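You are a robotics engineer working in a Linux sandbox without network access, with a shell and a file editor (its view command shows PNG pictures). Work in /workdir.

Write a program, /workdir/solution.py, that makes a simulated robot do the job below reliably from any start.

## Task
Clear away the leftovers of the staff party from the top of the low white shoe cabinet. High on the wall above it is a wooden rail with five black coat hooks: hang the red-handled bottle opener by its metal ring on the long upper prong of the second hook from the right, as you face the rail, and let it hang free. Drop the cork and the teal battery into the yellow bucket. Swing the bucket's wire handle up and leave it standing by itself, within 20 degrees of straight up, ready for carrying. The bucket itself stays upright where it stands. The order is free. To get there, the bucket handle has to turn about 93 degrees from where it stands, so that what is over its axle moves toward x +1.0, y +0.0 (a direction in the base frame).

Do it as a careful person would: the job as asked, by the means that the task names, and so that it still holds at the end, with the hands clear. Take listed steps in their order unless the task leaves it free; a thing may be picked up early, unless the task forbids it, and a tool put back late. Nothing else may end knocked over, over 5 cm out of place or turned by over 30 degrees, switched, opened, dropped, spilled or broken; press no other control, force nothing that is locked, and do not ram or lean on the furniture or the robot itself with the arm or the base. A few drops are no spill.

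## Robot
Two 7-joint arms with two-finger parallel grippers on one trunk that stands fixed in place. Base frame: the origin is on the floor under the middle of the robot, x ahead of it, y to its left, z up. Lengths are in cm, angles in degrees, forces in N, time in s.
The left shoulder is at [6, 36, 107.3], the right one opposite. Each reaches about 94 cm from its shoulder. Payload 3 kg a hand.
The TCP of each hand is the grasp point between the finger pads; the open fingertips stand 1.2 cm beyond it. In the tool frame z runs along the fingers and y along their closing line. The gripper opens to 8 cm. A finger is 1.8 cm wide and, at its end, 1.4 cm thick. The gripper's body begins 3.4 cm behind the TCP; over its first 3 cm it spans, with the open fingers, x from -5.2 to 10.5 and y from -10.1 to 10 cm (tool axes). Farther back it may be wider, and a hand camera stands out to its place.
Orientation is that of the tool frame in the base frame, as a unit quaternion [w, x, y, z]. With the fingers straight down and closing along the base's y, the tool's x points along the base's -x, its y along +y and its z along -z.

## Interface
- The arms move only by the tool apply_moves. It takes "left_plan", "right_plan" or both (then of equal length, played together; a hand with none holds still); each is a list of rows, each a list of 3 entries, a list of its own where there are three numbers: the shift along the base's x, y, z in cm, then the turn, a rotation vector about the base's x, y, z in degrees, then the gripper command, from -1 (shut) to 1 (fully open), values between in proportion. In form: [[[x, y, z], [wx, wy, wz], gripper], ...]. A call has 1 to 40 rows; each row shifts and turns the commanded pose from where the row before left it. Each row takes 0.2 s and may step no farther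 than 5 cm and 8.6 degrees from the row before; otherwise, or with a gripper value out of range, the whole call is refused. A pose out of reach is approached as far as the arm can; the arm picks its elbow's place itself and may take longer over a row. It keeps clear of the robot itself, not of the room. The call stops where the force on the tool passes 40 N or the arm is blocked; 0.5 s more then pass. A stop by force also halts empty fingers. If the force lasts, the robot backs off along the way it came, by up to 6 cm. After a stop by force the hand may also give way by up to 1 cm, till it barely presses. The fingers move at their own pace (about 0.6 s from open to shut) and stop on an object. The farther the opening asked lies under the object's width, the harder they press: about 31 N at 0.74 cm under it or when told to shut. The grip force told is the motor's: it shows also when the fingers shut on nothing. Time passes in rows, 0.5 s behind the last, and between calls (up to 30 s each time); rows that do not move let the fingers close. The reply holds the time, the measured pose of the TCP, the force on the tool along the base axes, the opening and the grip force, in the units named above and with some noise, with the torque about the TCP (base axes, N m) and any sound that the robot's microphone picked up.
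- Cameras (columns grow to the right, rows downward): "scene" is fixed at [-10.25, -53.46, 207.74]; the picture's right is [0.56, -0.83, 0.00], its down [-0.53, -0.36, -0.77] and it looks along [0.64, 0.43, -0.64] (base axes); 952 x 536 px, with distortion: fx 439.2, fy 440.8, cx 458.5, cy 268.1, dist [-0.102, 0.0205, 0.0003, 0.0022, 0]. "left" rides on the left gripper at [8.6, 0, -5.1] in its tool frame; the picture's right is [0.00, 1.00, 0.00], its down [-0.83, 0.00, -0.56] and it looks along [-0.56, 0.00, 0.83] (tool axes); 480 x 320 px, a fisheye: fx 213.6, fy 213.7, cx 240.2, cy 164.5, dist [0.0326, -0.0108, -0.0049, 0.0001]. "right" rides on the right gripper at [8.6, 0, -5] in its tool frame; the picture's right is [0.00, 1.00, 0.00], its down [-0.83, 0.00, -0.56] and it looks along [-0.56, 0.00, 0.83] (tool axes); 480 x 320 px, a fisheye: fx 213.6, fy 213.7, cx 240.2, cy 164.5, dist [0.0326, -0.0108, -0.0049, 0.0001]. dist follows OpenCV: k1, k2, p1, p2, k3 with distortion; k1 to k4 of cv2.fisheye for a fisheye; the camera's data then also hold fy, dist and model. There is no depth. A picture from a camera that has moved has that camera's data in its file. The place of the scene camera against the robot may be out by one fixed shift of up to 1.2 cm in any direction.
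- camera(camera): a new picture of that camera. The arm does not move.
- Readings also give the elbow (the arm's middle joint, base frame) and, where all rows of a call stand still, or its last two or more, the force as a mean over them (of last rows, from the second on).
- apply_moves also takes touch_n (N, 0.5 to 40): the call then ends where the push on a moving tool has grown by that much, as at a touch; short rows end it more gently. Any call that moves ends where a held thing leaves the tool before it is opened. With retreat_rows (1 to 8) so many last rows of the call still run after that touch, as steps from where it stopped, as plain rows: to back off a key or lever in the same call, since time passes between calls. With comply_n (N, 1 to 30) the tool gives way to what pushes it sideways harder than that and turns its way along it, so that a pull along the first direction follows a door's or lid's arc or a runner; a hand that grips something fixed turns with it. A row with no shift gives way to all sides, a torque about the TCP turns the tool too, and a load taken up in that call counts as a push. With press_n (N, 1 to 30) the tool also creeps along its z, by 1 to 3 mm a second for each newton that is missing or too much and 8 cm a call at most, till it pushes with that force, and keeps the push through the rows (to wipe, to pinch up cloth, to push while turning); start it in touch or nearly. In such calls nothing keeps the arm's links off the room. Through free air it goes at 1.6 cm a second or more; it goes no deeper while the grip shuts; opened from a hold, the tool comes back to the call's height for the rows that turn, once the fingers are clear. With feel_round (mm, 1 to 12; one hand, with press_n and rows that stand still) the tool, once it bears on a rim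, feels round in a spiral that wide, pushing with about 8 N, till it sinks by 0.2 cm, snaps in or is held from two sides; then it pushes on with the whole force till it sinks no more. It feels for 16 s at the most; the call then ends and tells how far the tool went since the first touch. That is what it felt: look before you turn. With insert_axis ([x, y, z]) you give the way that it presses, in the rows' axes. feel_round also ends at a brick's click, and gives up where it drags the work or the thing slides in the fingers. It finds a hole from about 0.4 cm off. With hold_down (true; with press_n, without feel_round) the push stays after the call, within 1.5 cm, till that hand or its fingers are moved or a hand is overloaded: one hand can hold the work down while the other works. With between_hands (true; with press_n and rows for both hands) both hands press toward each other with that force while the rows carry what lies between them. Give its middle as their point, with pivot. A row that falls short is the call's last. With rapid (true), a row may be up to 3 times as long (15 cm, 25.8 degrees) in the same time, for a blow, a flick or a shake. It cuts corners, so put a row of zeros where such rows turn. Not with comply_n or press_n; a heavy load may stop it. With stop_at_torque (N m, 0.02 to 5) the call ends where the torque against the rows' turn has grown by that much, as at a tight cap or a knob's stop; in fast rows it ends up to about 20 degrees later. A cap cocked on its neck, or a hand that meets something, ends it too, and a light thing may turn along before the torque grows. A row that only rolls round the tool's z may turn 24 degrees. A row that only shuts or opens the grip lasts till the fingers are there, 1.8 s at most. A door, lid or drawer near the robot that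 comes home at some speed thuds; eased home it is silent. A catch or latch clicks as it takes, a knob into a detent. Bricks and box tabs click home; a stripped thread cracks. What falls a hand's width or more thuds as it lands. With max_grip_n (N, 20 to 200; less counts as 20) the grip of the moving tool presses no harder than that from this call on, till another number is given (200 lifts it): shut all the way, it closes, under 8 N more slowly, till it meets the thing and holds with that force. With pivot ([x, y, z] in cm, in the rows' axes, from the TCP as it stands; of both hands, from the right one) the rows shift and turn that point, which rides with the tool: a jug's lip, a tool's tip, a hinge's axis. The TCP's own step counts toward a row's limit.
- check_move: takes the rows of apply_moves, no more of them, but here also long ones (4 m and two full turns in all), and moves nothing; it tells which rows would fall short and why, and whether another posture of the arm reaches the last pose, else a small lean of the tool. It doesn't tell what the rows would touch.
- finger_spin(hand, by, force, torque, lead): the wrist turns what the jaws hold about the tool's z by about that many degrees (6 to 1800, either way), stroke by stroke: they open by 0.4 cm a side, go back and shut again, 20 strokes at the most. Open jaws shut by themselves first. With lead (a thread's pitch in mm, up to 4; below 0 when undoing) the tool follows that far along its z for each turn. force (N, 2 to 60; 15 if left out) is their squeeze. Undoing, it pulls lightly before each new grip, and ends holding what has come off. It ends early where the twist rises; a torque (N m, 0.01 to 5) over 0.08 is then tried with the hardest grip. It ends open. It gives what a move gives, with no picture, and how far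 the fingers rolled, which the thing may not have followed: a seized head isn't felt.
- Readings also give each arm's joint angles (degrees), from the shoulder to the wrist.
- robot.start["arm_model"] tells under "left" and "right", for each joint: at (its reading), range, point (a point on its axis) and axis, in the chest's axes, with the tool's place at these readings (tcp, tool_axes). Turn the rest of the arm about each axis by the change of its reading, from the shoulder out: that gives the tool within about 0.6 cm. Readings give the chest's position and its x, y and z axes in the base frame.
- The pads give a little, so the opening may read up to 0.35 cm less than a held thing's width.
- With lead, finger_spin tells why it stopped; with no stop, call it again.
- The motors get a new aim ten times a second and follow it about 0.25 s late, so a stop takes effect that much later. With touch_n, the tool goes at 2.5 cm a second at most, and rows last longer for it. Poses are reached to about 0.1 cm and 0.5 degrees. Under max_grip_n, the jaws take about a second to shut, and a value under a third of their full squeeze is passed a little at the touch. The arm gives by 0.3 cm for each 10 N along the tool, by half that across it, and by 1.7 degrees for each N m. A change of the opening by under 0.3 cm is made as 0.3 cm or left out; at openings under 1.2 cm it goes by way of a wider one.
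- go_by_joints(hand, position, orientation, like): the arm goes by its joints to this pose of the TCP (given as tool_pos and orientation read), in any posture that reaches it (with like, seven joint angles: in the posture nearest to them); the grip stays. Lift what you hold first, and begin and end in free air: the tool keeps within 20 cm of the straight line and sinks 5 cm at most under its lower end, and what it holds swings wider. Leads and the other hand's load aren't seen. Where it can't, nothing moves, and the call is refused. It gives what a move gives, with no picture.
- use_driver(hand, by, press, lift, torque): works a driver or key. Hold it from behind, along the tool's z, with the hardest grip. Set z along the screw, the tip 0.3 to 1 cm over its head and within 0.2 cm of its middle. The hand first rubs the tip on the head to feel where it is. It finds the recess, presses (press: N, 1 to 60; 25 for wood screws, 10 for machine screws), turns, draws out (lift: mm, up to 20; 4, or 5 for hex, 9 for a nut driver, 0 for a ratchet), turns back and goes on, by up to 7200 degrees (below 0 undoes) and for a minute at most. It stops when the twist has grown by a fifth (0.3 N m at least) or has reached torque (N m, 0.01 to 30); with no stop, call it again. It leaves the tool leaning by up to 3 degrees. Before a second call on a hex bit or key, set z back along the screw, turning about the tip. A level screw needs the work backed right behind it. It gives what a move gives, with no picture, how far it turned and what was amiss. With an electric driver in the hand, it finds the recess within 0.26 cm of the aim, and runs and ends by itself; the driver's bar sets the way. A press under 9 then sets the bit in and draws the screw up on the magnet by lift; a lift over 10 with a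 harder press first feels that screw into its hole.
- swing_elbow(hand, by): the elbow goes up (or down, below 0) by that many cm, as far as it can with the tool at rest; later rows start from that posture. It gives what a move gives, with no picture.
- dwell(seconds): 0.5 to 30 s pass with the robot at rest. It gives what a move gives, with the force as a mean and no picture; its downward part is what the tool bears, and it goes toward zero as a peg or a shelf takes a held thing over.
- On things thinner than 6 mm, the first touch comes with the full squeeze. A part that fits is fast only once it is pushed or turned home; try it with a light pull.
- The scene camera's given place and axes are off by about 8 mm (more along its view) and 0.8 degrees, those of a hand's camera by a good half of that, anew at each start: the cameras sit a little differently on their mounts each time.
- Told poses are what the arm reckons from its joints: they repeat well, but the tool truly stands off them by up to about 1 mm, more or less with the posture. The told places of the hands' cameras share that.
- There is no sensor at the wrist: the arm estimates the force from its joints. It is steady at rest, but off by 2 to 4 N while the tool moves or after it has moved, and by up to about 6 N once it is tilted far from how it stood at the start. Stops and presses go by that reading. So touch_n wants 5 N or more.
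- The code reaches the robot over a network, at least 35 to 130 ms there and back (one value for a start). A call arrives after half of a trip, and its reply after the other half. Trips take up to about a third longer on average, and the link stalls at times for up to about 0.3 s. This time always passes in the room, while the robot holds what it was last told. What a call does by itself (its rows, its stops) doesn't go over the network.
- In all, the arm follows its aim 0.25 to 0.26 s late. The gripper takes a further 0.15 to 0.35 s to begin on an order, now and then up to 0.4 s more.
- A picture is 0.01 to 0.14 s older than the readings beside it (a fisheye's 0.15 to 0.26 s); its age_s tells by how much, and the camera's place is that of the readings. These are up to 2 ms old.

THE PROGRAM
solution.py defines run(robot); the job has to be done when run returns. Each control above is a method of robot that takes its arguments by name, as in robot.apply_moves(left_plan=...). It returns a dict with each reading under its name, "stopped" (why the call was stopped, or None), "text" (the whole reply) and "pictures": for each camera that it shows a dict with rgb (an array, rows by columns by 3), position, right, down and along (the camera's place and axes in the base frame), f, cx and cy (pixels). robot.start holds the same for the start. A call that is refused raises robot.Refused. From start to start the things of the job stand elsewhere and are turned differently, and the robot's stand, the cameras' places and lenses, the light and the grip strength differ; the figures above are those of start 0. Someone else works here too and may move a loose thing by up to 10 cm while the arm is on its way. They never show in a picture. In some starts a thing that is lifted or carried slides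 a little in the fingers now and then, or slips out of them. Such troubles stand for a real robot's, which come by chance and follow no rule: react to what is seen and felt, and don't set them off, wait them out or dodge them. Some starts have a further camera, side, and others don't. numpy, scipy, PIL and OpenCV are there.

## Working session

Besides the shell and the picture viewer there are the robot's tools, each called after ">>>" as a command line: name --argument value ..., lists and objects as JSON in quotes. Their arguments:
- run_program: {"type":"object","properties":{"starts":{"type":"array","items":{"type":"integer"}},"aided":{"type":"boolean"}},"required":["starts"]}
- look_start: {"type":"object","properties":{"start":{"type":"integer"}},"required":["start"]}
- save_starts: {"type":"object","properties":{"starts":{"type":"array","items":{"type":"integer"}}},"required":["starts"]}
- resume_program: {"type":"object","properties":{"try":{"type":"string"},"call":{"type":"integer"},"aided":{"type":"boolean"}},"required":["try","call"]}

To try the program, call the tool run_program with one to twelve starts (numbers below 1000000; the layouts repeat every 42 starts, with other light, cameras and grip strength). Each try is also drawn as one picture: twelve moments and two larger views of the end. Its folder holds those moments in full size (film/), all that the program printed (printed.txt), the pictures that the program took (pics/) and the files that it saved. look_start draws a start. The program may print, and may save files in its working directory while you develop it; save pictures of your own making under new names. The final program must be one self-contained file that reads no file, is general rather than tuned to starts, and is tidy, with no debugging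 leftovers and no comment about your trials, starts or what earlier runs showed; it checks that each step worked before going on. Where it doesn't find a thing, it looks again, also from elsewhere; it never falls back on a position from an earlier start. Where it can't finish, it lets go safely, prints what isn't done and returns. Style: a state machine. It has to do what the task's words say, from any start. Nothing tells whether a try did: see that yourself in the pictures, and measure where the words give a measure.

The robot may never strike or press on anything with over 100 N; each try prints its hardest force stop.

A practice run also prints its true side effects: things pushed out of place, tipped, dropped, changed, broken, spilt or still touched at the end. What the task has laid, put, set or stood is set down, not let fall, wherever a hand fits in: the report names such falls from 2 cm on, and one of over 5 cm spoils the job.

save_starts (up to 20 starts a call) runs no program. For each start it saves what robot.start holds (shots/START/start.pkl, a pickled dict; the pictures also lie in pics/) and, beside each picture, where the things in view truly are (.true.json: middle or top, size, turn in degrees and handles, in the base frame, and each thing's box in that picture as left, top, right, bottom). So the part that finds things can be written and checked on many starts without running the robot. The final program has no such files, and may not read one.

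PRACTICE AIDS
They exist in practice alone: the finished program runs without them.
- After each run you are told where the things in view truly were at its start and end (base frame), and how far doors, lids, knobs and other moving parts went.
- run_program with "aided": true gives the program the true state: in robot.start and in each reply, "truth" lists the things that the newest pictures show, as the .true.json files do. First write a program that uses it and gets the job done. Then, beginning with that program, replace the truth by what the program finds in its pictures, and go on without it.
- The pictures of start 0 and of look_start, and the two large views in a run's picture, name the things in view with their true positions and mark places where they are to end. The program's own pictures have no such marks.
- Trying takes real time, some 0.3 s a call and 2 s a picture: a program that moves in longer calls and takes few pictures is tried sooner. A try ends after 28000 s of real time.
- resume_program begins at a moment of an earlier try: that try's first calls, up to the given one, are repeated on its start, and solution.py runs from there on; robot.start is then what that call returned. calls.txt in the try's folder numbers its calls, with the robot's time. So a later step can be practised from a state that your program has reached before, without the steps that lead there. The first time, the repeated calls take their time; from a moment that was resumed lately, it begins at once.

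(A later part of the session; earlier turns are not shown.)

```bash
cd /workdir && cat src/a_head.py src/b_arm.py src/c_room.py
```

```text
"""Clears the shoe cabinet: cork and battery into the bucket, opener on its hook, handle up.

Lengths are in cm. The room frame has its origin on the floor under the middle of the
cabinet's back edge, u (x) pointing into the wall, v (y) to the left and z up.
"""
import collections
import itertools

import cv2
import numpy as np
from scipy.optimize import least_squares, minimize
from scipy.spatial.transform import Rotation

HANDS = ("right", "left")
UP = np.array([0.0, 0.0, 1.0])

# Sizes of the furniture and of the things.
TOP = 50.0                      # height of the cabinet's top
CABINET = (30.0, 75.0)          # depth and width of that top
WALL_GAP = 1.0                  # between the top's back edge and the wall
RIM_HEIGHT, RIM_RADIUS, FOOT_RADIUS = 26.5, 13.8, 10.6
BAIL_HEIGHT, BAIL_RADIUS, BAIL_REST = 24.5, 14.6, 93.0
PRONG_STANDOFF, PRONG_RADIUS, PRONG_SLOPE = 8.4, 0.38, 51.0     # of a hook's upper prong
CYLINDERS = {"battery": (1.3, 4.8), "cork": (1.2, 3.5)}     # radius, length
# The opener, along its length from its middle: the red handle's radii and the ring's opening.
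HANDLE = ((-7.0, 0.4), (-6.3, 1.0), (-4.2, 1.15), (-1.0, 0.96), (1.85, 0.73))
RING, RING_BAR = 5.3, 0.29
RING_SIDE = ((2.9, 0.55), (3.55, 1.55), (4.0, 1.78), (6.0, 1.78), (6.5, 1.58), (6.71, 1.1), (6.71, 0.0))
OPENER_HEIGHT, OPENER_SLOPE = 0.83, 4.2                         # as it lies, ring end down


# ---------------------------------------------------------------- geometry

def unit(v):
    v = np.asarray(v, float)
    return v / np.linalg.norm(v, axis=-1, keepdims=True)


def turn(axis, degrees):
    """Rotation matrix (or a stack of them) about an axis."""
    return Rotation.from_rotvec(np.radians(degrees)[..., None] * unit(axis)).as_matrix()


def heading(degrees):
    a = np.radians(degrees)
    return np.stack([np.cos(a), np.sin(a), np.zeros_like(a)], -1)


def bearing(v):
    return np.degrees(np.arctan2(v[1], v[0]))


def frame(z, x):
    """Axes (as columns) with this z, and with x as near to the given one as it can be."""
    z = unit(z)
    x = unit(x - z * np.sum(x * z, -1, keepdims=True))
    return np.stack([x, np.cross(z, x), np.broadcast_to(z, x.shape)], -1)


def grid(*axes):
    return np.array(list(itertools.product(*axes)), float)


def circle(radius, z=0.0, count=24):
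    return radius * heading(np.linspace(0, 360, count, endpoint=False)) + z * UP


def box_distance(points, low, high):
    d = np.maximum(np.asarray(low) - points, points - np.asarray(high))
    return np.linalg.norm(np.maximum(d, 0), axis=-1) + np.minimum(d.max(-1), 0)


def segment_distance(points, a, b):
    t = np.clip((points - a) @ (b - a) / ((b - a) @ (b - a)), 0, 1)
    return np.linalg.norm(points - a - t[..., None] * (b - a), axis=-1)


# ---------------------------------------------------------------- arm model

# Balls that cover the right arm: link, place from the shoulder with all joints at zero,
# radius. The left arm is its mirror image.
LINK_BALLS = np.array([
    (1, 0, 7, 0, 6.5), (1, 0, -7, 0, 6.5), (1, 0, 0, 12, 6.5), (1, 0, 0, 18, 6.0),
    (2, 0, 0, 23, 6.0), (2, 4, 4, 28, 5.8), (2, 8.2, 5.8, 31.6, 5.6),
    (3, 8.2, -5.8, 31.6, 5.6), (3, 8.2, 0, 31.6, 5.6), (3, 4, -4, 36, 5.8), (3, 0, 0, 41, 6.0),
    (4, 0, 0, 46, 5.8), (4, 0, 3.5, 51, 5.0), (4, 0, 7.5, 56, 3.6), (4, 0, 8.5, 60, 3.6),
    (4, 0, 8.5, 64, 3.8), (4, 0, 8, 70, 5.0), (4, 0, 3.5, 70, 5.0),
    (5, 0, 0, 70, 5.0), (5, -4.5, 0, 70, 5.0), (5, -8.8, 0, 65.5, 5.0), (5, -8.8, 0, 71, 5.0),
    (6, -8.8, 0, 77, 4.8), (6, -8.8, 6.3, 78.3, 2.8), (6, -8.8, -6.3, 78.3, 2.8)])
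WRIST_BALL = 16
HAND_BULK = np.array([(0, -6, -7, 6), (0, 6, -7, 6), (0, 0, -2, 6), (8, 0, -6, 5), (6, 0, 3, 6)])
FINGER_BALLS = 20


def hand_balls(opening):
    """Balls (x, y, z, radius) that cover the gripper, in tool axes; the fingers come first."""
    half = opening / 2
    fingers = [(x, side * (half + y), z, 0.3) for side in (-1, 1) for x in (-0.6, 0.6)
               for y, z in ((0.3, 0.9), (1.1, 0.9), (0.3, -0.4), (1.2, -0.4), (2.3, -2.4))]
    body = [(x, y, z, 1.0) for x, z in ((-1.1, -4.4), (1.1, -4.4), (-1.6, -7.5), (1.6, -7.5),
                                        (-1.8, -10.8), (1.8, -10.8))
            for y in np.linspace(-9.2, 9.2, 9)]
    block = [(-4.4, y, z, 0.9) for y in (-1.2, 1.2) for z in (-5.2, -8.0)]
    camera = [(9.3, 0, -6.4, 2.1), (6.5, 0, -8.0, 1.0), (4.0, 0, -9.0, 1.2)]
    return np.array(fingers + body + block + camera)


class Arm:
    """Kinematics of one arm; every method takes a stack of postures (radians)."""

    def __init__(self, start, hand):
        model = start["arm_model"][hand]
        chest, origin = np.array(start["chest axes"]).T, np.array(start["chest position"])
        self.low, self.high = np.radians(model["range"]).T + [[0.008], [-0.008]]
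        self.home = np.radians(model["at"])
        self.points = np.array(model["point"]) @ chest.T + origin
        self.axes = unit(np.array(model["axis"]) @ chest.T)
        self.tcp = chest @ model["tcp"] + origin
        self.tool = Rotation.from_matrix(chest @ np.array(model["tool_axes"]).T).as_matrix()
        self.shoulder = self.points[0]
        self.skew = np.array([np.cross(np.eye(3), axis) for axis in self.axes])
        straight = self.chain(np.zeros((1, 7)))
        self.ball_link = LINK_BALLS[:, 0].astype(int)
        places = (LINK_BALLS[:, 1:4] * [1, 1 if hand == "right" else -1, 1]) @ chest.T
        self.ball_place = [(self.shoulder + place - straight[i][1][0]) @ straight[i][0][0]
                           for i, place in zip(self.ball_link, places)]
        low = np.maximum(self.low, np.radians([-120, -60, -75, 35, -150, -30, -205]))
        high = np.minimum(self.high, np.radians([120, 95, 75, 155, 150, 130, 115]))
        self.seeds = np.random.default_rng(0).uniform(low, high, (30000, 7))
        self.seed_keys = self.key(*self.pose(self.seeds))

    def chain(self, q):
        """Rotation and shift of each link against the posture of the model."""
        angle = (q - self.home)[:, :, None, None]
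        rot, shift, links = np.eye(3)[None], np.zeros((1, 3)), []
        for i, (point, k) in enumerate(zip(self.points, self.skew)):
            joint = rot @ point + shift
            rot = rot @ (np.eye(3) + np.sin(angle[:, i]) * k + (1 - np.cos(angle[:, i])) * (k @ k))
            shift = joint - rot @ point
            links.append((rot, shift))
        return links

    def pose(self, q):
        rot, shift = self.chain(np.atleast_2d(q))[-1]
        return rot @ self.tcp + shift, rot @ self.tool

    def bulk(self, q):
        """Places and radii of the links' balls, followed by a few large ones for the gripper."""
        links = self.chain(np.atleast_2d(q))
        places = [links[i][0] @ place + links[i][1] for i, place in zip(self.ball_link, self.ball_place)]
        places += [links[-1][0] @ (self.tcp + self.tool @ ball[:3]) + links[-1][1] for ball in HAND_BULK]
        return np.stack(places, 1), np.r_[LINK_BALLS[:, 4], HAND_BULK[:, 3]]

    @staticmethod
    def key(p, rot):
        return np.hstack([p - 20 * rot[:, :, 2], 18 * rot[:, :, 2], 10 * rot[:, :, 0]])

    def shortfall(self, p, rot):
        """Quick estimate of how far the wrist would be beyond its reach (below 0: within)."""
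        to_hand = p - 20.7 * rot[:, :, 2] - self.shoulder
        ahead = unit(to_hand * [1, 1, 0])
        # The upper arm cannot point far below the level, which shortens the reach downward.
        from_elbow = to_hand - (30.0 * ahead - 12.8 * UP)
        low = from_elbow[:, 2] < -0.45 * np.sum(from_elbow * ahead, 1)
        to_hand = np.where(low[:, None], from_elbow, to_hand)
        along = np.sum(to_hand * rot[:, :, 2], 1)
        across = np.sqrt(np.maximum(np.sum(to_hand ** 2, 1) - along ** 2, 0))
        return np.hypot(along, across - 8.8) - np.where(low, 39.25, 71.85)

    def solve(self, p, rot, q, steps=40):
        """Postures for the poses, by damped least squares from q, and which are reached."""
        q = np.array(np.broadcast_to(q, (len(p), 7)))
        busy = np.arange(len(p))
        for _ in range(steps):
            links = self.chain(q[busy])
            tcp, tool = links[-1][0] @ self.tcp + links[-1][1], links[-1][0] @ self.tool
            twist = Rotation.from_matrix(rot[busy] @ tool.transpose(0, 2, 1)).as_rotvec()
            error = np.hstack([p[busy] - tcp, 20 * twist])
            size = np.linalg.norm(error, axis=1)
            axes = np.stack([r @ a for (r, _), a in zip(links, self.axes)], 1)
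            joints = np.stack([r @ c + s for (r, s), c in zip(links, self.points)], 1)
            jac = np.concatenate([np.cross(axes, tcp[:, None] - joints), 20 * axes], 2)
            normal = jac.transpose(0, 2, 1) @ jac + (0.3 + 2 * size)[:, None, None] * np.eye(6)
            step = (jac @ np.linalg.solve(normal, error[..., None]))[..., 0]
            step /= np.maximum(1, np.abs(step).max(1) / 0.4)[:, None]
            step, busy = step[size > 0.03], busy[size > 0.03]
            if not len(busy):
                break
            q[busy] = np.clip(q[busy] + step, self.low, self.high)
            q[busy, 3] = np.maximum(q[busy, 3], np.radians(32.5))
        return q, ~np.isin(np.arange(len(p)), busy)

    def postures(self, p, rot, near, count=5):
        """Several postures for each pose: the poses' indices and the postures."""
        keys = self.key(p, rot)
        gap = np.sum(self.seed_keys ** 2, 1) - 2 * keys @ self.seed_keys.T
        seeds = self.seeds[np.argpartition(gap, count, axis=1)[:, :count]]
        seeds = np.concatenate([seeds, np.broadcast_to(near, (len(p), 1, 7))], 1)
        index = np.repeat(np.arange(len(p)), count + 1)
        q, reached = self.solve(p[index], rot[index], seeds.reshape(-1, 7))
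        return index[reached], q[reached]

    def awkwardness(self, q):
        """Cost of a posture: joints near their ends, arm stretched, elbow or wrist twisted."""
        slack = np.degrees(np.minimum(q - self.low, self.high - q))
        d = np.degrees(q)
        return (np.sum(np.maximum(0, 1 - slack / 15) ** 2, 1) * 1.5
                + np.maximum(0, 1 - (d[:, 3] - 32) / 25) ** 2
                + 0.6 * (d[:, 2] / 90) ** 2 + 0.3 * (d[:, 4] / 90) ** 2
                + (np.maximum(0, -d[:, 1] - 30) / 30) ** 2)


# ---------------------------------------------------------------- room model

class Room:
    """The cabinet's place, as measured, and what the arms have to keep clear of."""

    # Boxes in the room frame.
    BOXES = {"cabinet": ((-30, -37.5, 0), (0, 37.5, TOP)), "drawer": ((-35, -10, 30), (-30, 10, 47)),
             "rail": ((-8, -37, 158), (1, 37, 171)), "key box": ((-41, 67, 127), (-7, 80, 169))}
    FREE = ((-150, -61, 0), (WALL_GAP, 74, 220))
    # Boxes in the base frame: the robot's platform and mast.
    OWN = (((-21, -49, 0), (19, 49, 75)), ((-32, -10, 75), (-5, 10, 172)))

    def __init__(self, x, y, yaw):
        self.settle(x, y, yaw)
        self.bucket = None              # middle of the bucket's foot
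        self.bail_way = -self.ahead     # where the handle points when it lies level
        self.bail_angle = BAIL_REST     # from straight up, toward bail_way
        self.things = {}                # name -> Thing that lies on the cabinet

    def settle(self, x, y, yaw):
        self.origin, self.yaw, self.axes = np.array([x, y, 0.0]), yaw, turn(UP, yaw)
        self.ahead, self.left = self.axes[:, 0], self.axes[:, 1]

    def local(self, points):
        return (points - self.origin) @ self.axes

    def place(self, local):
        return np.asarray(local, float) @ self.axes.T + self.origin

    def on_top(self, points, margin=0.0):
        u, v, _ = np.moveaxis(self.local(points), -1, 0)
        return (u < margin) & (u > -CABINET[0] - margin) & (np.abs(v) < CABINET[1] / 2 + margin)

    def bail_point(self, angle, radius=BAIL_RADIUS):
        a = np.radians(angle)[..., None]
        return self.bucket + BAIL_HEIGHT * UP + radius * (np.sin(a) * self.bail_way + np.cos(a) * UP)

    def distance(self, points, skip=()):
        """Distance from each point to the nearest obstacle; skip names what to leave out."""
        local = self.local(points)
        d = np.minimum(local - self.FREE[0], self.FREE[1] - local).min(-1)
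        for name, box in self.BOXES.items():
            if name not in skip:
                d = np.minimum(d, box_distance(local, *box))
        for box in self.OWN:
            d = np.minimum(d, box_distance(points, *box))
        for name, thing in self.things.items():
            if name not in skip:
                a, b, radius = thing.capsule()
                d = np.minimum(d, segment_distance(points, a, b) - radius)
        if self.bucket is None:
            return d
        off = points - self.bucket
        r = np.hypot(off[..., 0], off[..., 1])
        foot, rim = np.array([FOOT_RADIUS, 0]), np.array([RIM_RADIUS - 0.4, RIM_HEIGHT - 0.4])
        d = np.minimum(d, segment_distance(np.stack([r, off[..., 2]], -1), foot, rim) - 0.45)
        if "hollow" not in skip:
            d = np.where(r < FOOT_RADIUS + (rim - foot)[0] * off[..., 2] / rim[1],
                         np.minimum(d, off[..., 2] - RIM_HEIGHT), d)
        if "bail" not in skip:
            off = off - BAIL_HEIGHT * UP
            out = unit(self.bail_point(self.bail_angle) - self.bail_point(0, 0))
            axle = np.cross(UP, self.bail_way)
            a, b, c = off @ out, off @ axle, off @ np.cross(out, axle)
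            flat = np.where(a > 0, np.hypot(a, b) - BAIL_RADIUS, np.hypot(a, np.abs(b) - BAIL_RADIUS))
            d = np.minimum(d, np.hypot(flat, c) - np.where(np.abs(b) < 7, 1.2, 0.6))
        return d


class Thing:
    """A loose thing: the middle of its body and its axes (x along its length)."""

    def __init__(self, name, centre, axes):
        self.name, self.centre, self.axes = name, np.asarray(centre, float), axes
        self.along = axes[:, 0]

    def moved(self, p, rot):
        """From tool axes into the base frame, with the tool at this pose."""
        return Thing(self.name, p + rot @ self.centre, rot @ self.axes)

    def seen_from(self, p, rot):
        """From the base frame into the axes of the tool at this pose."""
        return Thing(self.name, (self.centre - p) @ rot, rot.T @ self.axes)

    def ring(self):
        return self.centre + RING * self.along

    def balls(self):
        """Balls (x, y, z, radius) that cover the thing."""
        if self.name == "opener":
            own = [(x, 0, 0, radius) for x, radius in HANDLE] + [(x, y, 0, 0.4) for x in (4, 6.7) for y in (-1.7, 1.7)]
        else:
            radius, length = CYLINDERS[self.name]
            own = [(x, 0, 0, radius) for x in (radius - length / 2, length / 2 - radius)]
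        own = np.array(own)
        return np.column_stack([self.centre + own[:, :3] @ self.axes.T, own[:, 3]])

    def capsule(self):
        radius, length = CYLINDERS.get(self.name, (1.7, 15.5))
        half = (length / 2 - 0.6 * radius) * self.along
        return self.centre - half, self.centre + half, radius
```

```bash
cd /workdir && cat src/d_body.py
```

```text
# ---------------------------------------------------------------- moving

# A pose (p, rot) of a family, its posture q and the posture from which it is approached.
Plan = collections.namedtuple("Plan", "cost hand values p rot q before")


class Trouble(Exception):
    """A step did not go as planned; the state machine decides what comes next."""


class Body:
    """Plans and makes the arms' moves, and keeps the newest readings."""

    def __init__(self, robot):
        self.robot, self.readings = robot, dict(robot.start)
        self.arms = {hand: Arm(robot.start, hand) for hand in HANDS}
        self.opening = {hand: self.width(hand) for hand in HANDS}      # as last ordered
        self.hand = None        # the arm at work; the other one waits where it began
        self.held = None        # the Thing in its fingers, in tool axes
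        self.room = None
        self.random = np.random.default_rng(1)

    def width(self, hand):
        return self.readings[hand + "_width"]

    def force(self, hand):
        return np.array(self.readings[hand + "_ft_force"])

    def joints(self, hand):
        return np.radians(self.readings[hand + "_joint angles"])

    def pose(self, hand):
        w, x, y, z = self.readings[hand + "_orientation"]
        return np.array(self.readings[hand + "_tool_pos"]), Rotation.from_quat([x, y, z, w]).as_matrix()

    # -- planning

    def hand_clearance(self, hand, p, rot, opening=None, skip=()):
        """Clearance of the gripper and its load; fingers and load may pass a little nearer."""
        opening = self.width(hand) if opening is None else opening
        load = self.held.balls() if self.held and "load" not in skip else np.zeros((0, 4))
        balls = np.vstack([load, hand_balls(opening)])
        gap = self.room.distance(p[:, None] + balls[:, :3] @ rot.transpose(0, 2, 1), skip) - balls[:, 3]
        gap[:, :len(load) + FINGER_BALLS] += 0.35
        return gap.min(1)

    def arm_clearance(self, hand, q):
        """Clearance of the links from the room, and of links and gripper from the robot."""
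        arm, other = self.arms[hand], self.arms[HANDS[hand == HANDS[0]]]
        own, radii = arm.bulk(q)
        theirs, their_radii = other.bulk(other.home)
        links = len(LINK_BALLS)
        gap = (self.room.distance(own[:, :links]) - radii[:links]).min(1)
        square = (np.sum(own ** 2, 2)[..., None] + np.sum(theirs[0] ** 2, 1) - 2 * own @ theirs[0].T)
        apart = np.sqrt(np.maximum(square, 0)) - radii[:, None] - their_radii
        column = segment_distance(own[:, WRIST_BALL:], arm.shoulder + 8 * UP, arm.shoulder - 33 * UP)
        folded = np.minimum(162 - np.degrees(q[:, 3]), 145 - np.degrees(q[:, 5]))
        return np.min([gap, apart.min((1, 2)) - 2, (column - radii[WRIST_BALL:]).min(1) - 13, folded], 0)

    def clearance(self, hand, q, opening=None, skip=()):
        return np.minimum(self.hand_clearance(hand, *self.arms[hand].pose(q), opening, skip),
                          self.arm_clearance(hand, q))

    def rate(self, hand, p, rot, cost, opening=None, skip=(), need=0.6, want=2.5, keep=60):
        """Postures for the most promising of the poses: their indices, postures and costs."""
        arm = self.arms[hand]

        def tightness(gap):
            return 3 * np.maximum(0, (want - gap) / (want - need)) ** 2

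        short = arm.shortfall(p, rot)
        cost = cost + np.maximum(0, 1 + short / 2.5) ** 2
        index = np.flatnonzero(short < 0)
        index = index[np.argsort(cost[index])[:2500]]
        if len(index):
            gap = self.hand_clearance(hand, p[index], rot[index], opening, skip)
            index, gap = index[gap > need], gap[gap > need]
            order = np.argsort(cost[index] + tightness(gap))
            order = np.r_[order[:keep], self.random.permutation(order[keep:])[:keep]]
            index, gap = index[order], gap[order]
        if not len(index):
            return index, np.zeros((0, 7)), np.zeros(0)
        now = self.joints(hand)
        which, q = arm.postures(p[index], rot[index], now)
        if len(which):
            gap = np.minimum(gap[which], self.arm_clearance(hand, q) - 0.3)
            which, q, gap = which[gap > need], q[gap > need], gap[gap > need]
        if not len(which):
            return which, q, np.zeros(0)
        total = (cost[index[which]] + tightness(gap) + arm.awkwardness(q)
                 + 0.12 * np.linalg.norm(q - now, axis=1))
        order = np.argsort(total)
        return index[which[order]], q[order], total[order]

    def search(self, hand, make, low, high, approach=lambda plan: plan.q, count=5000, **rules):
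        """The best pose of a family: make(values) gives positions, axes and costs.

        Draws values between low and high, then again round the best ones. approach(plan) gives
        the posture to come from, or None to turn the pose down. Returns a Plan, or None.
        """
        low, high = np.array(low, float), np.array(high, float)
        values = self.random.uniform(low, high, (count, len(low)))
        found = []
        for spread in (0.12, 0.05, 0.0):
            p, rot, cost = make(values)
            index, q, total = self.rate(hand, p, rot, cost, **rules)
            found += [Plan(t, hand, values[i], p[i], rot[i], posture, None) for i, posture, t in zip(index, q, total)]
            if count == 1:
                break
            if not found:
                values = self.random.uniform(low, high, (4 * count, len(low)))
                continue
            found.sort(key=lambda plan: plan.cost)
            best = np.array([plan.values for plan in found[:25]])
            values = best[self.random.integers(len(best), size=700)]
            values = np.clip(values + spread * (high - low) * self.random.normal(size=values.shape),
                             low, high)
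        for plan in found[:10] + found[10:130:6]:
            before = approach(plan)
            if before is not None:
                return plan._replace(before=before)
        return None

    def search_both(self, *family, **rules):
        """The best Plan with either hand, or None; a change of hands has to be worth while."""
        first = self.hand or HANDS[0]
        plan = self.search(first, *family, **rules)
        if self.held or (plan and plan.cost < 2.5):
            return plan
        other = self.search(HANDS[first == HANDS[0]], *family, **rules)
        return other if other and (plan is None or other.cost + 1 < plan.cost) else plan

    def trace(self, hand, q, poses, opening=None, skip=(), need=0.4):
        """The posture after following the poses from q, or None if that is not clear."""
        arm, path = self.arms[hand], [q]
        for p, rot in poses:
            q, reached = arm.solve(p[None], rot[None], path[-1])
            if not reached[0] or np.abs(q[0] - path[-1]).max() > 0.6:
                return None
            path.append(q[0])
        return path[-1] if self.clearance(hand, np.array(path[1:]), opening, skip).min() > need else None

    def back_off(self, plan, by, opening=None, skip=(), need=0.4):
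        """The posture after a straight shift from the planned pose, or None."""
        return self.trace(plan.hand, plan.q, line(plan.p, plan.rot, by), opening, skip, need)

    def route(self, hand, goal, skip=()):
        """Postures to pass on a clear way to the goal; a load stays over the cabinet if it can."""
        arm, start = self.arms[hand], self.joints(hand)
        ends = np.minimum(self.clearance(hand, np.array([start, goal]), skip=skip), 4.0) - 0.3

        def cost(stops):
            q = np.vstack([np.linspace(a, b, 2 + int(np.abs(b - a).max() / 0.045))
                           for a, b in zip(stops, stops[1:])])
            p, rot = arm.pose(q)
            way = np.r_[0, np.cumsum(np.linalg.norm(np.diff(arm.key(p, rot), axis=0), axis=1))]
            need = np.minimum(4.0, np.minimum(ends[0] + 0.1 * way, ends[1] + 0.1 * (way[-1] - way)))
            lack = max(0.0, np.max(need - self.clearance(hand, q, skip=skip)))
            astray = np.mean(~self.room.on_top(p, -4)) if self.held else 0.0
            return lack, way[-1] * (1 + 1.5 * astray), astray

        best = [start, goal]
        lack, length, astray = cost(best)
        for attempt in range(400):
            if lack == 0 and (astray == 0 or attempt >= 50):
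                break
            if len(best) > 2 and attempt % 2:
                stops = np.array(best[1:-1]) + self.random.normal(0, 0.12, (len(best) - 2, 7))
            else:
                stops = np.linspace(start, goal, 3 + attempt // 60 % 3)[1:-1]
                stops += self.random.uniform(0, 0.8) * (arm.home - stops) * [0, 1, 1, 1, 1, 1, 0]
                stops += self.random.normal(0, self.random.uniform(0.05, 0.4), stops.shape)
            stops = [start, *np.clip(stops, arm.low + 0.05, arm.high - 0.05), goal]
            rating = cost(stops)
            if rating[:2] < (lack, length):
                best, (lack, length, astray) = stops, rating
        if lack > 0.2:
            raise Trouble("no clear way for the %s arm" % hand)
        return best

    # -- acting

    def call(self, control, **arguments):
        """Makes a call; returns why it was stopped, or None."""
        try:
            self.readings.update(control(**arguments))
        except self.robot.Refused as refusal:
            raise Trouble("a move was refused: %s" % refusal)
        return self.readings["stopped"]

    def travel(self, hand, goal, skip=()):
        """Takes the arm to a posture through free air, in short legs."""
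        if self.hand not in (None, hand):
            self.park()
        stops, self.hand = self.route(hand, goal, skip), hand
        for a, b in zip(stops, stops[1:]):
            legs = int(np.ceil(np.max(np.abs(b - a) / [0.6, 0.5, 0.6, 0.6, 0.9, 0.7, 1.3])))
            for q in np.linspace(a, b, legs + 1)[1:]:
                p, rot = self.arms[hand].pose(q)
                stopped = self.call(self.robot.go_by_joints, hand=hand, position=p[0].tolist(),
                                    orientation=np.roll(Rotation.from_matrix(rot[0]).as_quat(), 1).tolist(),
                                    like=np.degrees(q).tolist())
                if stopped:
                    raise Trouble(stopped)

    def park(self):
        if self.hand:
            self.travel(self.hand, self.arms[self.hand].home)
        self.hand = None

    def glide(self, hand, poses, step=2.5, **options):
        """Moves the tool along straight lines through the poses; returns why it was stopped."""
        rows, (p, rot) = [], self.pose(hand)
        for to_p, to_rot in poses:
            shift, twist = to_p - p, Rotation.from_matrix(to_rot @ rot.T).as_rotvec(degrees=True)
            count = 1 + int(max(np.linalg.norm(shift) / step, np.linalg.norm(twist) / min(8, 3 * step)))
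            rows += [[(shift / count).tolist(), (twist / count).tolist(), self.opening[hand] / 4 - 1]] * count
            p, rot = to_p, to_rot
        for first in range(0, len(rows), 40):
            stopped = self.call(self.robot.apply_moves, **{hand + "_plan": rows[first:first + 40]}, **options)
            if stopped:
                return stopped
        return None

    def shift(self, hand, by, step=2.5, **options):
        p, rot = self.pose(hand)
        return self.glide(hand, [(p + by, rot)], step, **options)

    def grip(self, hand, opening):
        """Sets the fingers, waits for them and returns the opening that is read."""
        self.opening[hand] = float(np.clip(opening, 0, 8))
        row = [[0, 0, 0], [0, 0, 0], self.opening[hand] / 4 - 1]
        self.call(self.robot.apply_moves, **{hand + "_plan": [row] * 3})
        return self.width(hand)


def line(p, rot, by, step=2.5):
    """Poses along a straight shift from p."""
    count = max(1, int(np.ceil(np.linalg.norm(by) / step)))
    return [(p + by * (i + 1) / count, rot) for i in range(count)]
```

```bash
cd /workdir && cat src/e_see.py
```

```text
# ---------------------------------------------------------------- seeing

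PAD_MIDDLE = np.array([0.15, 4.45, 0.25])    # of the dark pad of an open finger, in tool axes
AROUND = heading(np.arange(0, 360, 15.0))[:, :2]
# Hue, its spread and least strength, from the logarithms of red and blue against green.
COLOURS = {"opener": (2, 18, 0.3), "cork": (48, 17, 0.13), "bucket": (80, 15, 0.23), "battery": (180, 25, 0.18)}


class Picture:
    """A picture of a hand's fisheye camera, with the camera's mounting error taken out."""

    def __init__(self, data, mount=np.zeros(6), white=np.ones(3)):
        told = np.array([data["right"], data["down"], data["along"]])
        self.position = np.array(data["position"]) + mount[:3] @ told
        self.axes = Rotation.from_rotvec(mount[3:]).as_matrix() @ told
        self.focus, self.centre = np.array([data["f"], data["fy"]]), np.array([data["cx"], data["cy"]])
        self.bend = np.r_[np.asarray(data["dist"])[::-1], 1.0]
        self.rgb = cv2.GaussianBlur(data["rgb"].astype(np.float32), (0, 0), 0.7) / np.float32(white)
        self.grey = self.rgb.mean(2)
        rows, columns = np.indices(self.grey.shape)
        self.pixels = np.stack([columns, rows], -1).astype(float)
        self.lens = np.linalg.norm(self.pixels - self.centre, axis=2) < 228
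        self.lens[[0, -1]] = False
        self.inside = self.lens & (rows < 285)      # what the gripper does not cover
        red, green, blue = np.log(np.moveaxis(self.rgb, 2, 0) + 4)
        self.hue = np.degrees(np.arctan2(green - blue, red - green))
        self.strength = np.hypot(green - blue, red - green)

    def hide(self, points, margin):
        """Leaves out the part of the picture that is covered by the body round these points."""
        self.inside &= ~grown(hull_of(self.project(points), self.grey.shape), margin)

    def project(self, points):
        x = (np.asarray(points) - self.position) @ self.axes.T
        r = np.maximum(np.hypot(x[..., 0], x[..., 1]), 1e-9)
        angle = np.arctan2(r, x[..., 2])
        bent = angle * np.polyval(self.bend, np.minimum(angle, 1.3) ** 2)
        return self.centre + self.focus * x[..., :2] * (bent / r)[..., None]

    def ray(self, pixels):
        x = (np.asarray(pixels) - self.centre) / self.focus
        bent = angle = np.maximum(np.linalg.norm(x, axis=-1, keepdims=True), 1e-9)
        for _ in range(6):
            angle = bent / np.polyval(self.bend, angle ** 2)
        return np.concatenate([x * np.sin(angle) / bent, np.cos(angle)], -1) @ self.axes

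    def at_height(self, pixels, z):
        ray = self.ray(pixels)
        return self.position + ray * (z - self.position[2]) / np.minimum(ray[..., 2:], -1e-3)

    def sample(self, image, points):
        """The image's values where the points show (0 outside the picture)."""
        where = self.project(points).astype(np.float32)
        flat = where.reshape(-1, where.shape[-2], 2)
        values = cv2.remap(image.astype(np.float32), flat[..., 0], flat[..., 1], cv2.INTER_LINEAR)
        return values.reshape(where.shape[:-1])

    def mask(self, name, hidden=False):
        hue, spread, least = COLOURS[name]
        coloured = (np.abs((self.hue - hue + 180) % 360 - 180) < spread) & (self.strength > least)
        return coloured & (self.lens if hidden else self.inside)


def disc(radius):
    return cv2.getStructuringElement(cv2.MORPH_ELLIPSE, (2 * radius + 1, 2 * radius + 1))


def grown(mask, radius):
    return cv2.dilate(mask.astype(np.uint8), disc(radius)) > 0


def hull_of(pixels, shape):
    return cv2.fillConvexPoly(np.zeros(shape, np.uint8), cv2.convexHull(np.int32(pixels)), 1) > 0


def blobs(mask, least, join=0):
    """The mask's connected parts, largest first; parts less than join pixels apart are one."""
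    count, labels = cv2.connectedComponents((grown(mask, join) if join else mask).astype(np.uint8))
    sizes = np.bincount(labels[mask], minlength=count)
    return [mask & (labels == i) for i in np.argsort(-sizes)[:12] if i and sizes[i] >= least]


def white_of(data):
    """The camera's colour cast, from the brighter, paler pixels."""
    rgb = data["rgb"].reshape(-1, 3).astype(float)
    rgb = rgb[(rgb.sum(1) > np.median(rgb.sum(1))) & (rgb.min(1) > 0.45 * rgb.max(1)) & (rgb.max(1) < 250)]
    return np.median(rgb / rgb.mean(1, keepdims=True), 0)


def find_pads(picture, expected):
    """The middles of the two dark finger pads, in pixels, or None."""
    found, smooth = [], cv2.blur(picture.grey, (11, 11))
    for guess in expected:
        near = np.linalg.norm(picture.pixels - guess, axis=2)
        dark, pale = smooth[near < 28].min(), np.percentile(picture.grey[near < 55], 50)
        mask = (picture.grey < dark + min(0.45 * (pale - dark), 0.9 * dark + 8)) & (near < 60)
        pads = blobs(cv2.morphologyEx(mask.astype(np.uint8), cv2.MORPH_OPEN, disc(4)) > 0, 650)
        if not pads or pads[0].sum() > 2000:
            return None
        found.append(picture.pixels[pads[0]].mean(0))
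    return np.array(found)


def find_mount(data, p, rot):
    """How the camera sits on its hand (shift and turn), from the open fingers' pads, or None."""
    pads = p + (PAD_MIDDLE * [[1, -1, 1], [1, 1, 1]]) @ rot.T
    picture = Picture(data)
    seen = find_pads(picture, picture.project(pads))
    if seen is None:
        return None
    told, place = picture.axes, picture.position
    spread = np.r_[[0.3] * 3, [0.005] * 3]

    def misfit(scaled):
        mount = scaled * spread
        picture.position = place + mount[:3] @ told
        picture.axes = Rotation.from_rotvec(mount[3:]).as_matrix() @ told
        return np.r_[(picture.project(pads) - seen).ravel() / 0.3, scaled]

    fit = least_squares(misfit, np.zeros(6))
    return fit.x * spread if fit.cost < 15 else None


def outline(picture, blob, field=None):
    """How far the blob extends in each direction, and where that is not the picture's edge."""
    pixels = picture.pixels[blob]
    reach = pixels @ AROUND.T
    ends = pixels[reach.argmax(0)].astype(int)
    cut = grown(~(picture.inside if field is None else field), 2)
    return picture, reach.max(0) + 0.4, ~cut[ends[:, 1], ends[:, 0]]


def fit_outline(outlines, shape, guess):
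    """Fits shape(values), the points of a convex body, to outlines; gives values and misfit."""

    def misfit(values):
        points = shape(values[:-1])
        return np.concatenate([((picture.project(points) @ AROUND.T).max(0) + values[-1] - reach)[free]
                               for picture, reach, free in outlines] + [1.5 * values[-1:]])

    fit = least_squares(misfit, np.r_[guess, 0.0], loss="soft_l1", x_scale="jac", max_nfev=40)
    return fit.x[:-1], np.mean(np.abs(fit.fun))


def find_bucket(pictures):
    """The middle of the bucket's foot, or None."""
    cone = np.vstack([circle(FOOT_RADIUS, 0, 48), circle(RIM_RADIUS, RIM_HEIGHT - 1.0, 48),
                      circle(RIM_RADIUS - 0.2, RIM_HEIGHT, 48)]) + TOP * UP
    seen = [(picture, blob) for picture in pictures for blob in blobs(picture.mask("bucket"), 900, 3)[:1]]
    if not seen:
        return None
    picture, blob = max(seen, key=lambda entry: entry[1].sum())
    guess = picture.at_height(picture.pixels[blob].mean(0), TOP + 0.7 * RIM_HEIGHT)[:2]
    place, misfit = fit_outline([outline(*entry) for entry in seen], lambda v: cone + np.r_[v, 0], guess)
    return np.r_[place, TOP] if misfit < 4 else None


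def find_cabinet(pictures, bucket, known=None):
    """Fits the cabinet's top, on which the bucket stands, to the edges in the pictures."""
    cell, half = 0.25, 85
    ticks = np.arange(-half, half, cell)
    plane = bucket + np.stack([*np.meshgrid(ticks, ticks), np.zeros((len(ticks),) * 2)], -1)
    views = [(np.log(picture.sample(picture.grey, plane) + 8),
              picture.sample(picture.inside & ~grown(picture.mask("bucket"), 6), plane) > 0.99)
             for picture in pictures]
    depth, width = CABINET
    along, across = np.linspace(-width / 2 + 1, width / 2 - 1, 37), np.linspace(1 - depth, -1, 20)
    edge = np.array([(-depth, v, 1, 0) for v in along] + [(0, v, -1, 0) for v in along]
                    + [(u, side * width / 2, 0, -side) for u in across for side in (-1, 1)])

    def scorer(blur):
        """Scores places (x, y, yaw) by how much brighter it is inside the edges than outside."""
        slopes = np.zeros((2, *plane.shape[:2]), np.float32)
        for view, valid in views:
            view, valid = cv2.GaussianBlur(view, (0, 0), blur / cell), ~grown(~valid, int(2 * blur / cell))
            slope = np.array(np.gradient(view, cell)[::-1]) * blur
            slopes += valid * slope / (np.linalg.norm(slope, axis=0) + 0.05)

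        def score(places):
            axes = turn(UP, places[:, 2])[:, :2, :2].transpose(0, 2, 1)
            where = np.float32((edge[:, :2] @ axes + places[:, None, :2] - bucket[:2] + half) / cell)
            seen = [cv2.remap(s, where[..., 0], where[..., 1], cv2.INTER_LINEAR) for s in slopes]
            return np.sum(np.stack(seen, -1) * (edge[:, 2:] @ axes), -1).mean(1)

        return score

    if known is None:
        u, v, yaw = grid(np.arange(10, 21, 1.5), np.arange(-28, 29, 1.5), np.arange(-90, 91, 2)).T
        places = np.column_stack([(bucket + u[:, None] * heading(yaw) + v[:, None] * heading(yaw + 90))[:, :2], yaw])
        best = places[scorer(1.0)(places).argmax()]
    else:
        best = np.r_[known.origin[:2], known.yaw]
    for blur in (0.7, 0.35):
        score = scorer(blur)
        fit = minimize(lambda place: -score(place[None])[0], best, method="Nelder-Mead",
                       options={"initial_simplex": best + np.vstack([np.zeros(3), 0.6 * np.eye(3)]), "xatol": 0.02})
        best = fit.x
    return Room(*best) if -fit.fun > 0.2 else None


def body_points(name):
    """Points on the coloured part of a thing, in its own axes."""
    if name == "opener":
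        rings = HANDLE
    else:
        radius, length = CYLINDERS[name]
        rings = ((-length / 2, radius), (length / 2, radius))
    return np.vstack([np.roll(circle(radius, x, 20), 1, axis=1) for x, radius in rings])


def resting(name, standing, values):
    """The thing as it stands or lies on the cabinet at x, y (and yaw, if it lies)."""
    if name == "opener":
        return Thing(name, [*values[:2], TOP + OPENER_HEIGHT], turn(UP, values[2]) @ turn([0, 1, 0], OPENER_SLOPE))
    radius, length = CYLINDERS[name]
    if standing:
        return Thing(name, [*values[:2], TOP + length / 2], frame(np.array([1.0, 0, 0]), UP))
    return Thing(name, [*values[:2], TOP + radius], turn(UP, values[2]))


def thing_blob(picture, room, name):
    """The blob of the thing's colour on the cabinet whose size fits best, or None."""
    radius, length = CYLINDERS.get(name, (1.0, 8.7))
    mask = picture.mask(name)
    if name == "cork":
        for bucket in blobs(picture.mask("bucket"), 2500, 3):
            mask &= ~grown(hull_of(picture.pixels[bucket], mask.shape), 3)
        mask = cv2.morphologyEx(mask.astype(np.uint8), cv2.MORPH_OPEN, disc(1)) > 0
    best, least = None, np.log(3.5)
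    for blob in blobs(mask, 12, 1):
        place = picture.at_height(picture.pixels[blob].mean(0), TOP + 1.5)
        area = 2.2 * radius * length * (picture.focus[0] / np.linalg.norm(place - picture.position)) ** 2
        if room.on_top(place, 1.5) and abs(np.log(blob.sum() / area)) < least:
            best, least = blob, abs(np.log(blob.sum() / area))
    return best


def find_thing(pictures, room, name, expected=None):
    """The cork, battery or opener on the cabinet, or None; expected settles close calls."""
    seen = [(picture, thing_blob(picture, room, name)) for picture in pictures]
    seen = [(picture, blob, picture.at_height(picture.pixels[blob].mean(0), TOP + 1.5))
            for picture, blob in seen if blob is not None]
    if not seen:
        return None
    middle = seen[-1][2]
    outlines = [outline(picture, blob) for picture, blob, place in seen if np.linalg.norm(place - middle) < 3]
    points = body_points(name)
    if name == "opener":
        starts = [(False, np.r_[(middle + 2.8 * heading(yaw))[:2], yaw]) for yaw in range(0, 360, 60)]
    else:
        starts = [(True, middle[:2])] + [(False, np.r_[middle[:2], yaw]) for yaw in (0, 60, 120)]
    fits = []
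    for standing, guess in starts:
        def shape(values):
            thing = resting(name, standing, values)
            return thing.centre + points @ thing.axes.T

        values, misfit = fit_outline(outlines, shape, guess)
        thing = resting(name, standing, values)
        if expected and name != "opener" and thing.along @ expected.along < 0:
            thing = resting(name, standing, np.r_[values[:2], bearing(-thing.along)])
        likely = expected is not None and thing.along @ expected.along > 0.8
        fits.append((misfit * (0.8 if likely else 1.0), misfit, thing))
    _, misfit, thing = min(fits, key=lambda fit: fit[0])
    return thing if misfit < 0.35 * seen[-1][0].focus[0] / np.linalg.norm(middle - seen[-1][0].position) + 0.6 else None


def shows_in_bucket(picture, room, name):
    """Whether the cork or the battery lies on the bucket's bottom."""
    radius, length = CYLINDERS[name]
    bottom = hull_of(picture.project(room.bucket + np.vstack([circle(FOOT_RADIUS, z) for z in (0, 3)])), picture.grey.shape)
    area = 2 * radius * length * (picture.focus[0] / np.linalg.norm(room.bucket - picture.position)) ** 2
    return bool(blobs(picture.mask(name) & bottom & grown(picture.mask("bucket"), 15), 0.25 * area, 1))


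def shows_on_hook(picture, room, tip):
    """Whether the red handle hangs down from where the bend of this prong would hold it."""
    for blob in blobs(picture.mask("opener"), 250, 2):
        rays = picture.ray(picture.pixels[blob])
        depth = (tip + room.ahead - picture.position) @ room.ahead / np.maximum(rays @ room.ahead, 0.05)
        points = picture.position + depth[:, None] * rays - tip
        top = points[points[:, 2] > points[:, 2].max() - 0.7].mean(0)
        if abs(top @ room.left) < 2.5 and -9.2 < top[2] < -4 and np.ptp(points[:, 2]) > 6:
            return True
    return False


def opener_wire():
    """The opener as a bent wire: points along it, its direction and its radius at each."""
    x = np.linspace(-3.2, 1.6, 14)
    wire = [(along, 0, 0, 1, 0, 0, np.interp(along, *np.transpose(HANDLE))) for along in x]
    for side in (-1, 1):
        corners = np.pad(RING_SIDE, ((0, 0), (0, 1))) * [1, side, 1]
        for a, b in zip(corners, corners[1:]):
            count = int(np.linalg.norm(b - a) / 0.3)
            wire += [(*(a + (b - a) * (i + 0.5) / count), *unit(b - a), RING_BAR) for i in range(count)]
    wire = np.array(wire)
    return wire[:, :3], wire[:, 3:6], wire[:, 6:]


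def find_held_opener(picture, p, rot, expected):
    """The opener between the fingers, in tool axes, or None; it may have slid or swung there."""
    seen = blobs(picture.mask("opener", hidden=True), 1500, 2)
    if not seen:
        return None
    # The handle's far end gives one line of sight; the edges of handle and ring give the rest.
    pixels = picture.pixels[seen[0]]
    end = pixels[pixels[:, 1] < pixels[:, 1].min() + 6].mean(0) - [0, 3]
    eye, sight = (picture.position - p) @ rot, picture.ray(end) @ rot
    points, ways, radii = opener_wire()
    shade = picture.rgb / (cv2.blur(picture.grey, (41, 41)) + 25)[..., None]
    slopes = [cv2.Sobel(shade, cv2.CV_32F, *order) / 8 for order in ((1, 0), (0, 1))]

    def poses(values):
        """Depth of the handle's end, its slips along and across, pitch, yaw and roll."""
        depth, along, across, pitch, yaw, roll = values.T
        axes = turn([0, 1, 0], pitch) @ expected.axes @ turn(UP, yaw) @ turn([1, 0, 0], roll)
        centre = eye + depth[:, None] * sight + (along - HANDLE[-1][0])[:, None] * axes[:, :, 0]
        return centre + across[:, None] * [0, 1, 0], axes

    def score(values):
        centre, axes = poses(values)
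        middle = centre[:, None] + points @ axes.transpose(0, 2, 1)
        out = radii * unit(np.cross(ways @ axes.transpose(0, 2, 1), middle - eye))
        edges = [np.float32(picture.project(p + (middle + side * out) @ rot.T)) for side in (-1, 1)]
        normal, total = unit(edges[1] - edges[0]), 0
        for edge in edges:
            across = sum(cv2.remap(slope, edge[..., 0], edge[..., 1], cv2.INTER_LINEAR) * normal[..., i, None]
                         for i, slope in enumerate(slopes))
            total += np.sqrt(np.linalg.norm(across, axis=-1)).mean(1)
        gripped = centre - axes[:, :, 0] * np.sum(centre * axes[:, :, 0], 1, keepdims=True)
        return total - 0.1 * np.maximum(0, np.linalg.norm(gripped, axis=1) - 1.3) ** 2 - 0.3 * gripped[:, 1] ** 2

    random = np.random.default_rng(0)
    values = random.uniform([6, -0.4, -0.1, -55, -3, -35], [14, 0.4, 0.1, 25, 3, 35], (6000, 6))
    spread, chance = np.array([0.3, 0.12, 0.05, 4, 1, 8]), np.percentile(score(values[:500]), 70)
    for _ in range(12):
        best = values[np.argsort(-score(values))[:30]]
        values = np.vstack([best, np.repeat(best, 25, 0) + spread * random.normal(size=(750, 6))])
        spread *= 0.78
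    centre, axes = poses(best[:1])
    return Thing("opener", centre[0], axes[0]) if score(best[:1])[0] > 1.5 * chance else None


def prong_tips(picture, room):
    """Where the black prongs that stand out against the wall end, on the plane of their tips."""
    cell = 0.08
    v, z = np.meshgrid(np.arange(-55, 55, cell), np.arange(picture.position[2], picture.position[2] + 45, cell))
    plane = room.place(np.stack([np.full_like(v, WALL_GAP - PRONG_STANDOFF), v, z], -1))
    grey, valid = picture.sample(picture.grey, plane), picture.sample(picture.inside, plane) > 0.99
    wall = cv2.morphologyEx(grey, cv2.MORPH_CLOSE, np.ones((1, int(2.4 / cell)), np.uint8))
    bars = (grey < 0.62 * wall) & (wall > 0.55 * np.median(grey[valid]))
    count, labels, stats, _ = cv2.connectedComponentsWithStats(bars.astype(np.uint8))
    tips = []
    for i, (_, bottom, _, height, _) in enumerate(stats):
        if i and height * cell > 1.2:
            row = bottom + height - 1 - int(PRONG_RADIUS / cell)
            column = int(np.flatnonzero(labels[row] == i).mean() + 0.5)
            beyond = np.s_[row + 10:row + 18, max(column - 8, 0):column + 9]
            if valid[beyond].size and valid[beyond].all() and grey[beyond].min() > 0.65 * wall[row, column]:
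                tips.append(plane[row, column])
    return np.reshape(tips, (-1, 3))


def row_of_five(tips, room):
    """The five tips that stand evenly in a level row, from right to left, or None."""
    for tip in tips:
        row = tips[np.abs(tips[:, 2] - tip[2]) < 1.5]
        row = row[np.argsort(room.local(row)[:, 1])]
        if len(row) == 5 and np.ptp(np.linalg.norm(np.diff(row, axis=0), axis=1)) < 2:
            return row
    return None


def crossing(sights):
    """The point nearest to the lines of sight (pairs of points) and its worst distance from one."""
    eyes, targets = np.array(sights).transpose(1, 0, 2)
    ways = unit(targets - eyes)
    across = np.eye(3) - ways[:, :, None] * ways[:, None]
    point = np.linalg.solve(across.sum(0), np.einsum("nij,nj->i", across, eyes))
    return point, np.linalg.norm(np.einsum("nij,nj->ni", across, point - eyes), axis=1).max()


def find_bail(picture, room, ways, angles):
    """The way (bearing) and angle of the handle whose white grip shows against the bucket."""
    way, angle = grid(ways, angles).T
    out = np.sin(np.radians(angle))[:, None] * heading(way) + np.cos(np.radians(angle))[:, None] * UP
    middle, axle = room.bail_point(0, 0) + BAIL_RADIUS * out, heading(way + 90)
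    side = unit(np.cross(axle, middle - picture.position))

    def yellow(along, across):
        points = middle[:, None] + np.array(along)[:, None] * axle[:, None] + across * side[:, None]
        return picture.sample(cv2.blur(np.float32(picture.mask("bucket")), (3, 3)), points).mean(1)

    along = np.linspace(-4, 4, 9)
    score = (np.minimum(yellow(along, -1.6), yellow(along, 1.6))
             - np.mean([yellow(np.linspace(-4.8, 4.8, 13), across) for across in (-0.7, 0, 0.7)], 0))
    best = score > score.max() - 0.03
    return (way[best].mean(), angle[best].mean()) if score.max() > 0.5 else None


class Eyes:
    """Takes pictures with the hands' cameras, from places that it picks itself."""

    def __init__(self, body):
        self.body = body
        first = body.readings["pictures"]
        self.white = {hand: white_of(first[hand]) for hand in HANDS}
        self.mount = dict.fromkeys(HANDS)
        self.first = [self.develop(hand, first[hand]) for hand in HANDS]
        p, rot = body.pose(HANDS[0])
        told = Picture(first[HANDS[0]])
        self.place, self.axes = (told.position - p) @ rot, told.axes @ rot      # in tool axes

    def develop(self, hand, data):
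        (p, rot), width = self.body.pose(hand), self.body.width(hand)
        if self.mount[hand] is None and width > 7.9:
            self.mount[hand] = find_mount(data, p, rot)
        picture = Picture(data, np.zeros(6) if self.mount[hand] is None else self.mount[hand], self.white[hand])
        for finger in np.split(hand_balls(width)[:FINGER_BALLS, :3], 2):
            picture.hide(p + finger @ rot.T, 12)
        return picture

    def snap(self, hand):
        """A picture from where the hand is, once it has come to rest."""
        self.body.call(self.body.robot.dwell, seconds=0.5)
        self.body.call(self.body.robot.camera, camera=hand)
        return self.develop(hand, self.body.readings["pictures"][hand])

    def look(self, target, azimuth, elevation, distance, roll=(0, 180), hand=None):
        """A picture of the target; each of the view's figures is a wish and its leeway.

        The azimuth counts from the room's u axis. With roll 0 the picture's top is up.
        """
        body, room = self.body, self.body.room
        wish, leeway = np.array([azimuth, elevation, distance, roll], float).T
        weight = 2.0 * (leeway < 180)

        def make(values):
            azimuth, elevation, distance, roll = values.T
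            slope = np.radians(elevation)[:, None]
            along = np.cos(slope) * heading(room.yaw + azimuth) + np.sin(slope) * UP
            rot = frame(along, heading(room.yaw + azimuth - 90)) @ turn(UP, roll) @ self.axes
            camera = target - distance[:, None] * along
            sight = np.linspace(camera, target - 6 * along, 10)
            blocked = np.maximum(0, 3 - room.distance(sight, ("cabinet", "rail", "hollow", "bail")).min(0))
            return camera - rot @ self.place, rot, ((values - wish) / leeway) ** 2 @ weight + 3 * blocked

        family, rules = (make, wish - leeway, wish + leeway), {"need": 2.0, "want": 5.0, "count": 2000}
        plan = body.search(hand, *family, **rules) if hand else body.search_both(*family, **rules)
        if plan is None:
            raise Trouble("no place to look from")
        body.travel(plan.hand, plan.q)
        return self.snap(plan.hand)
```

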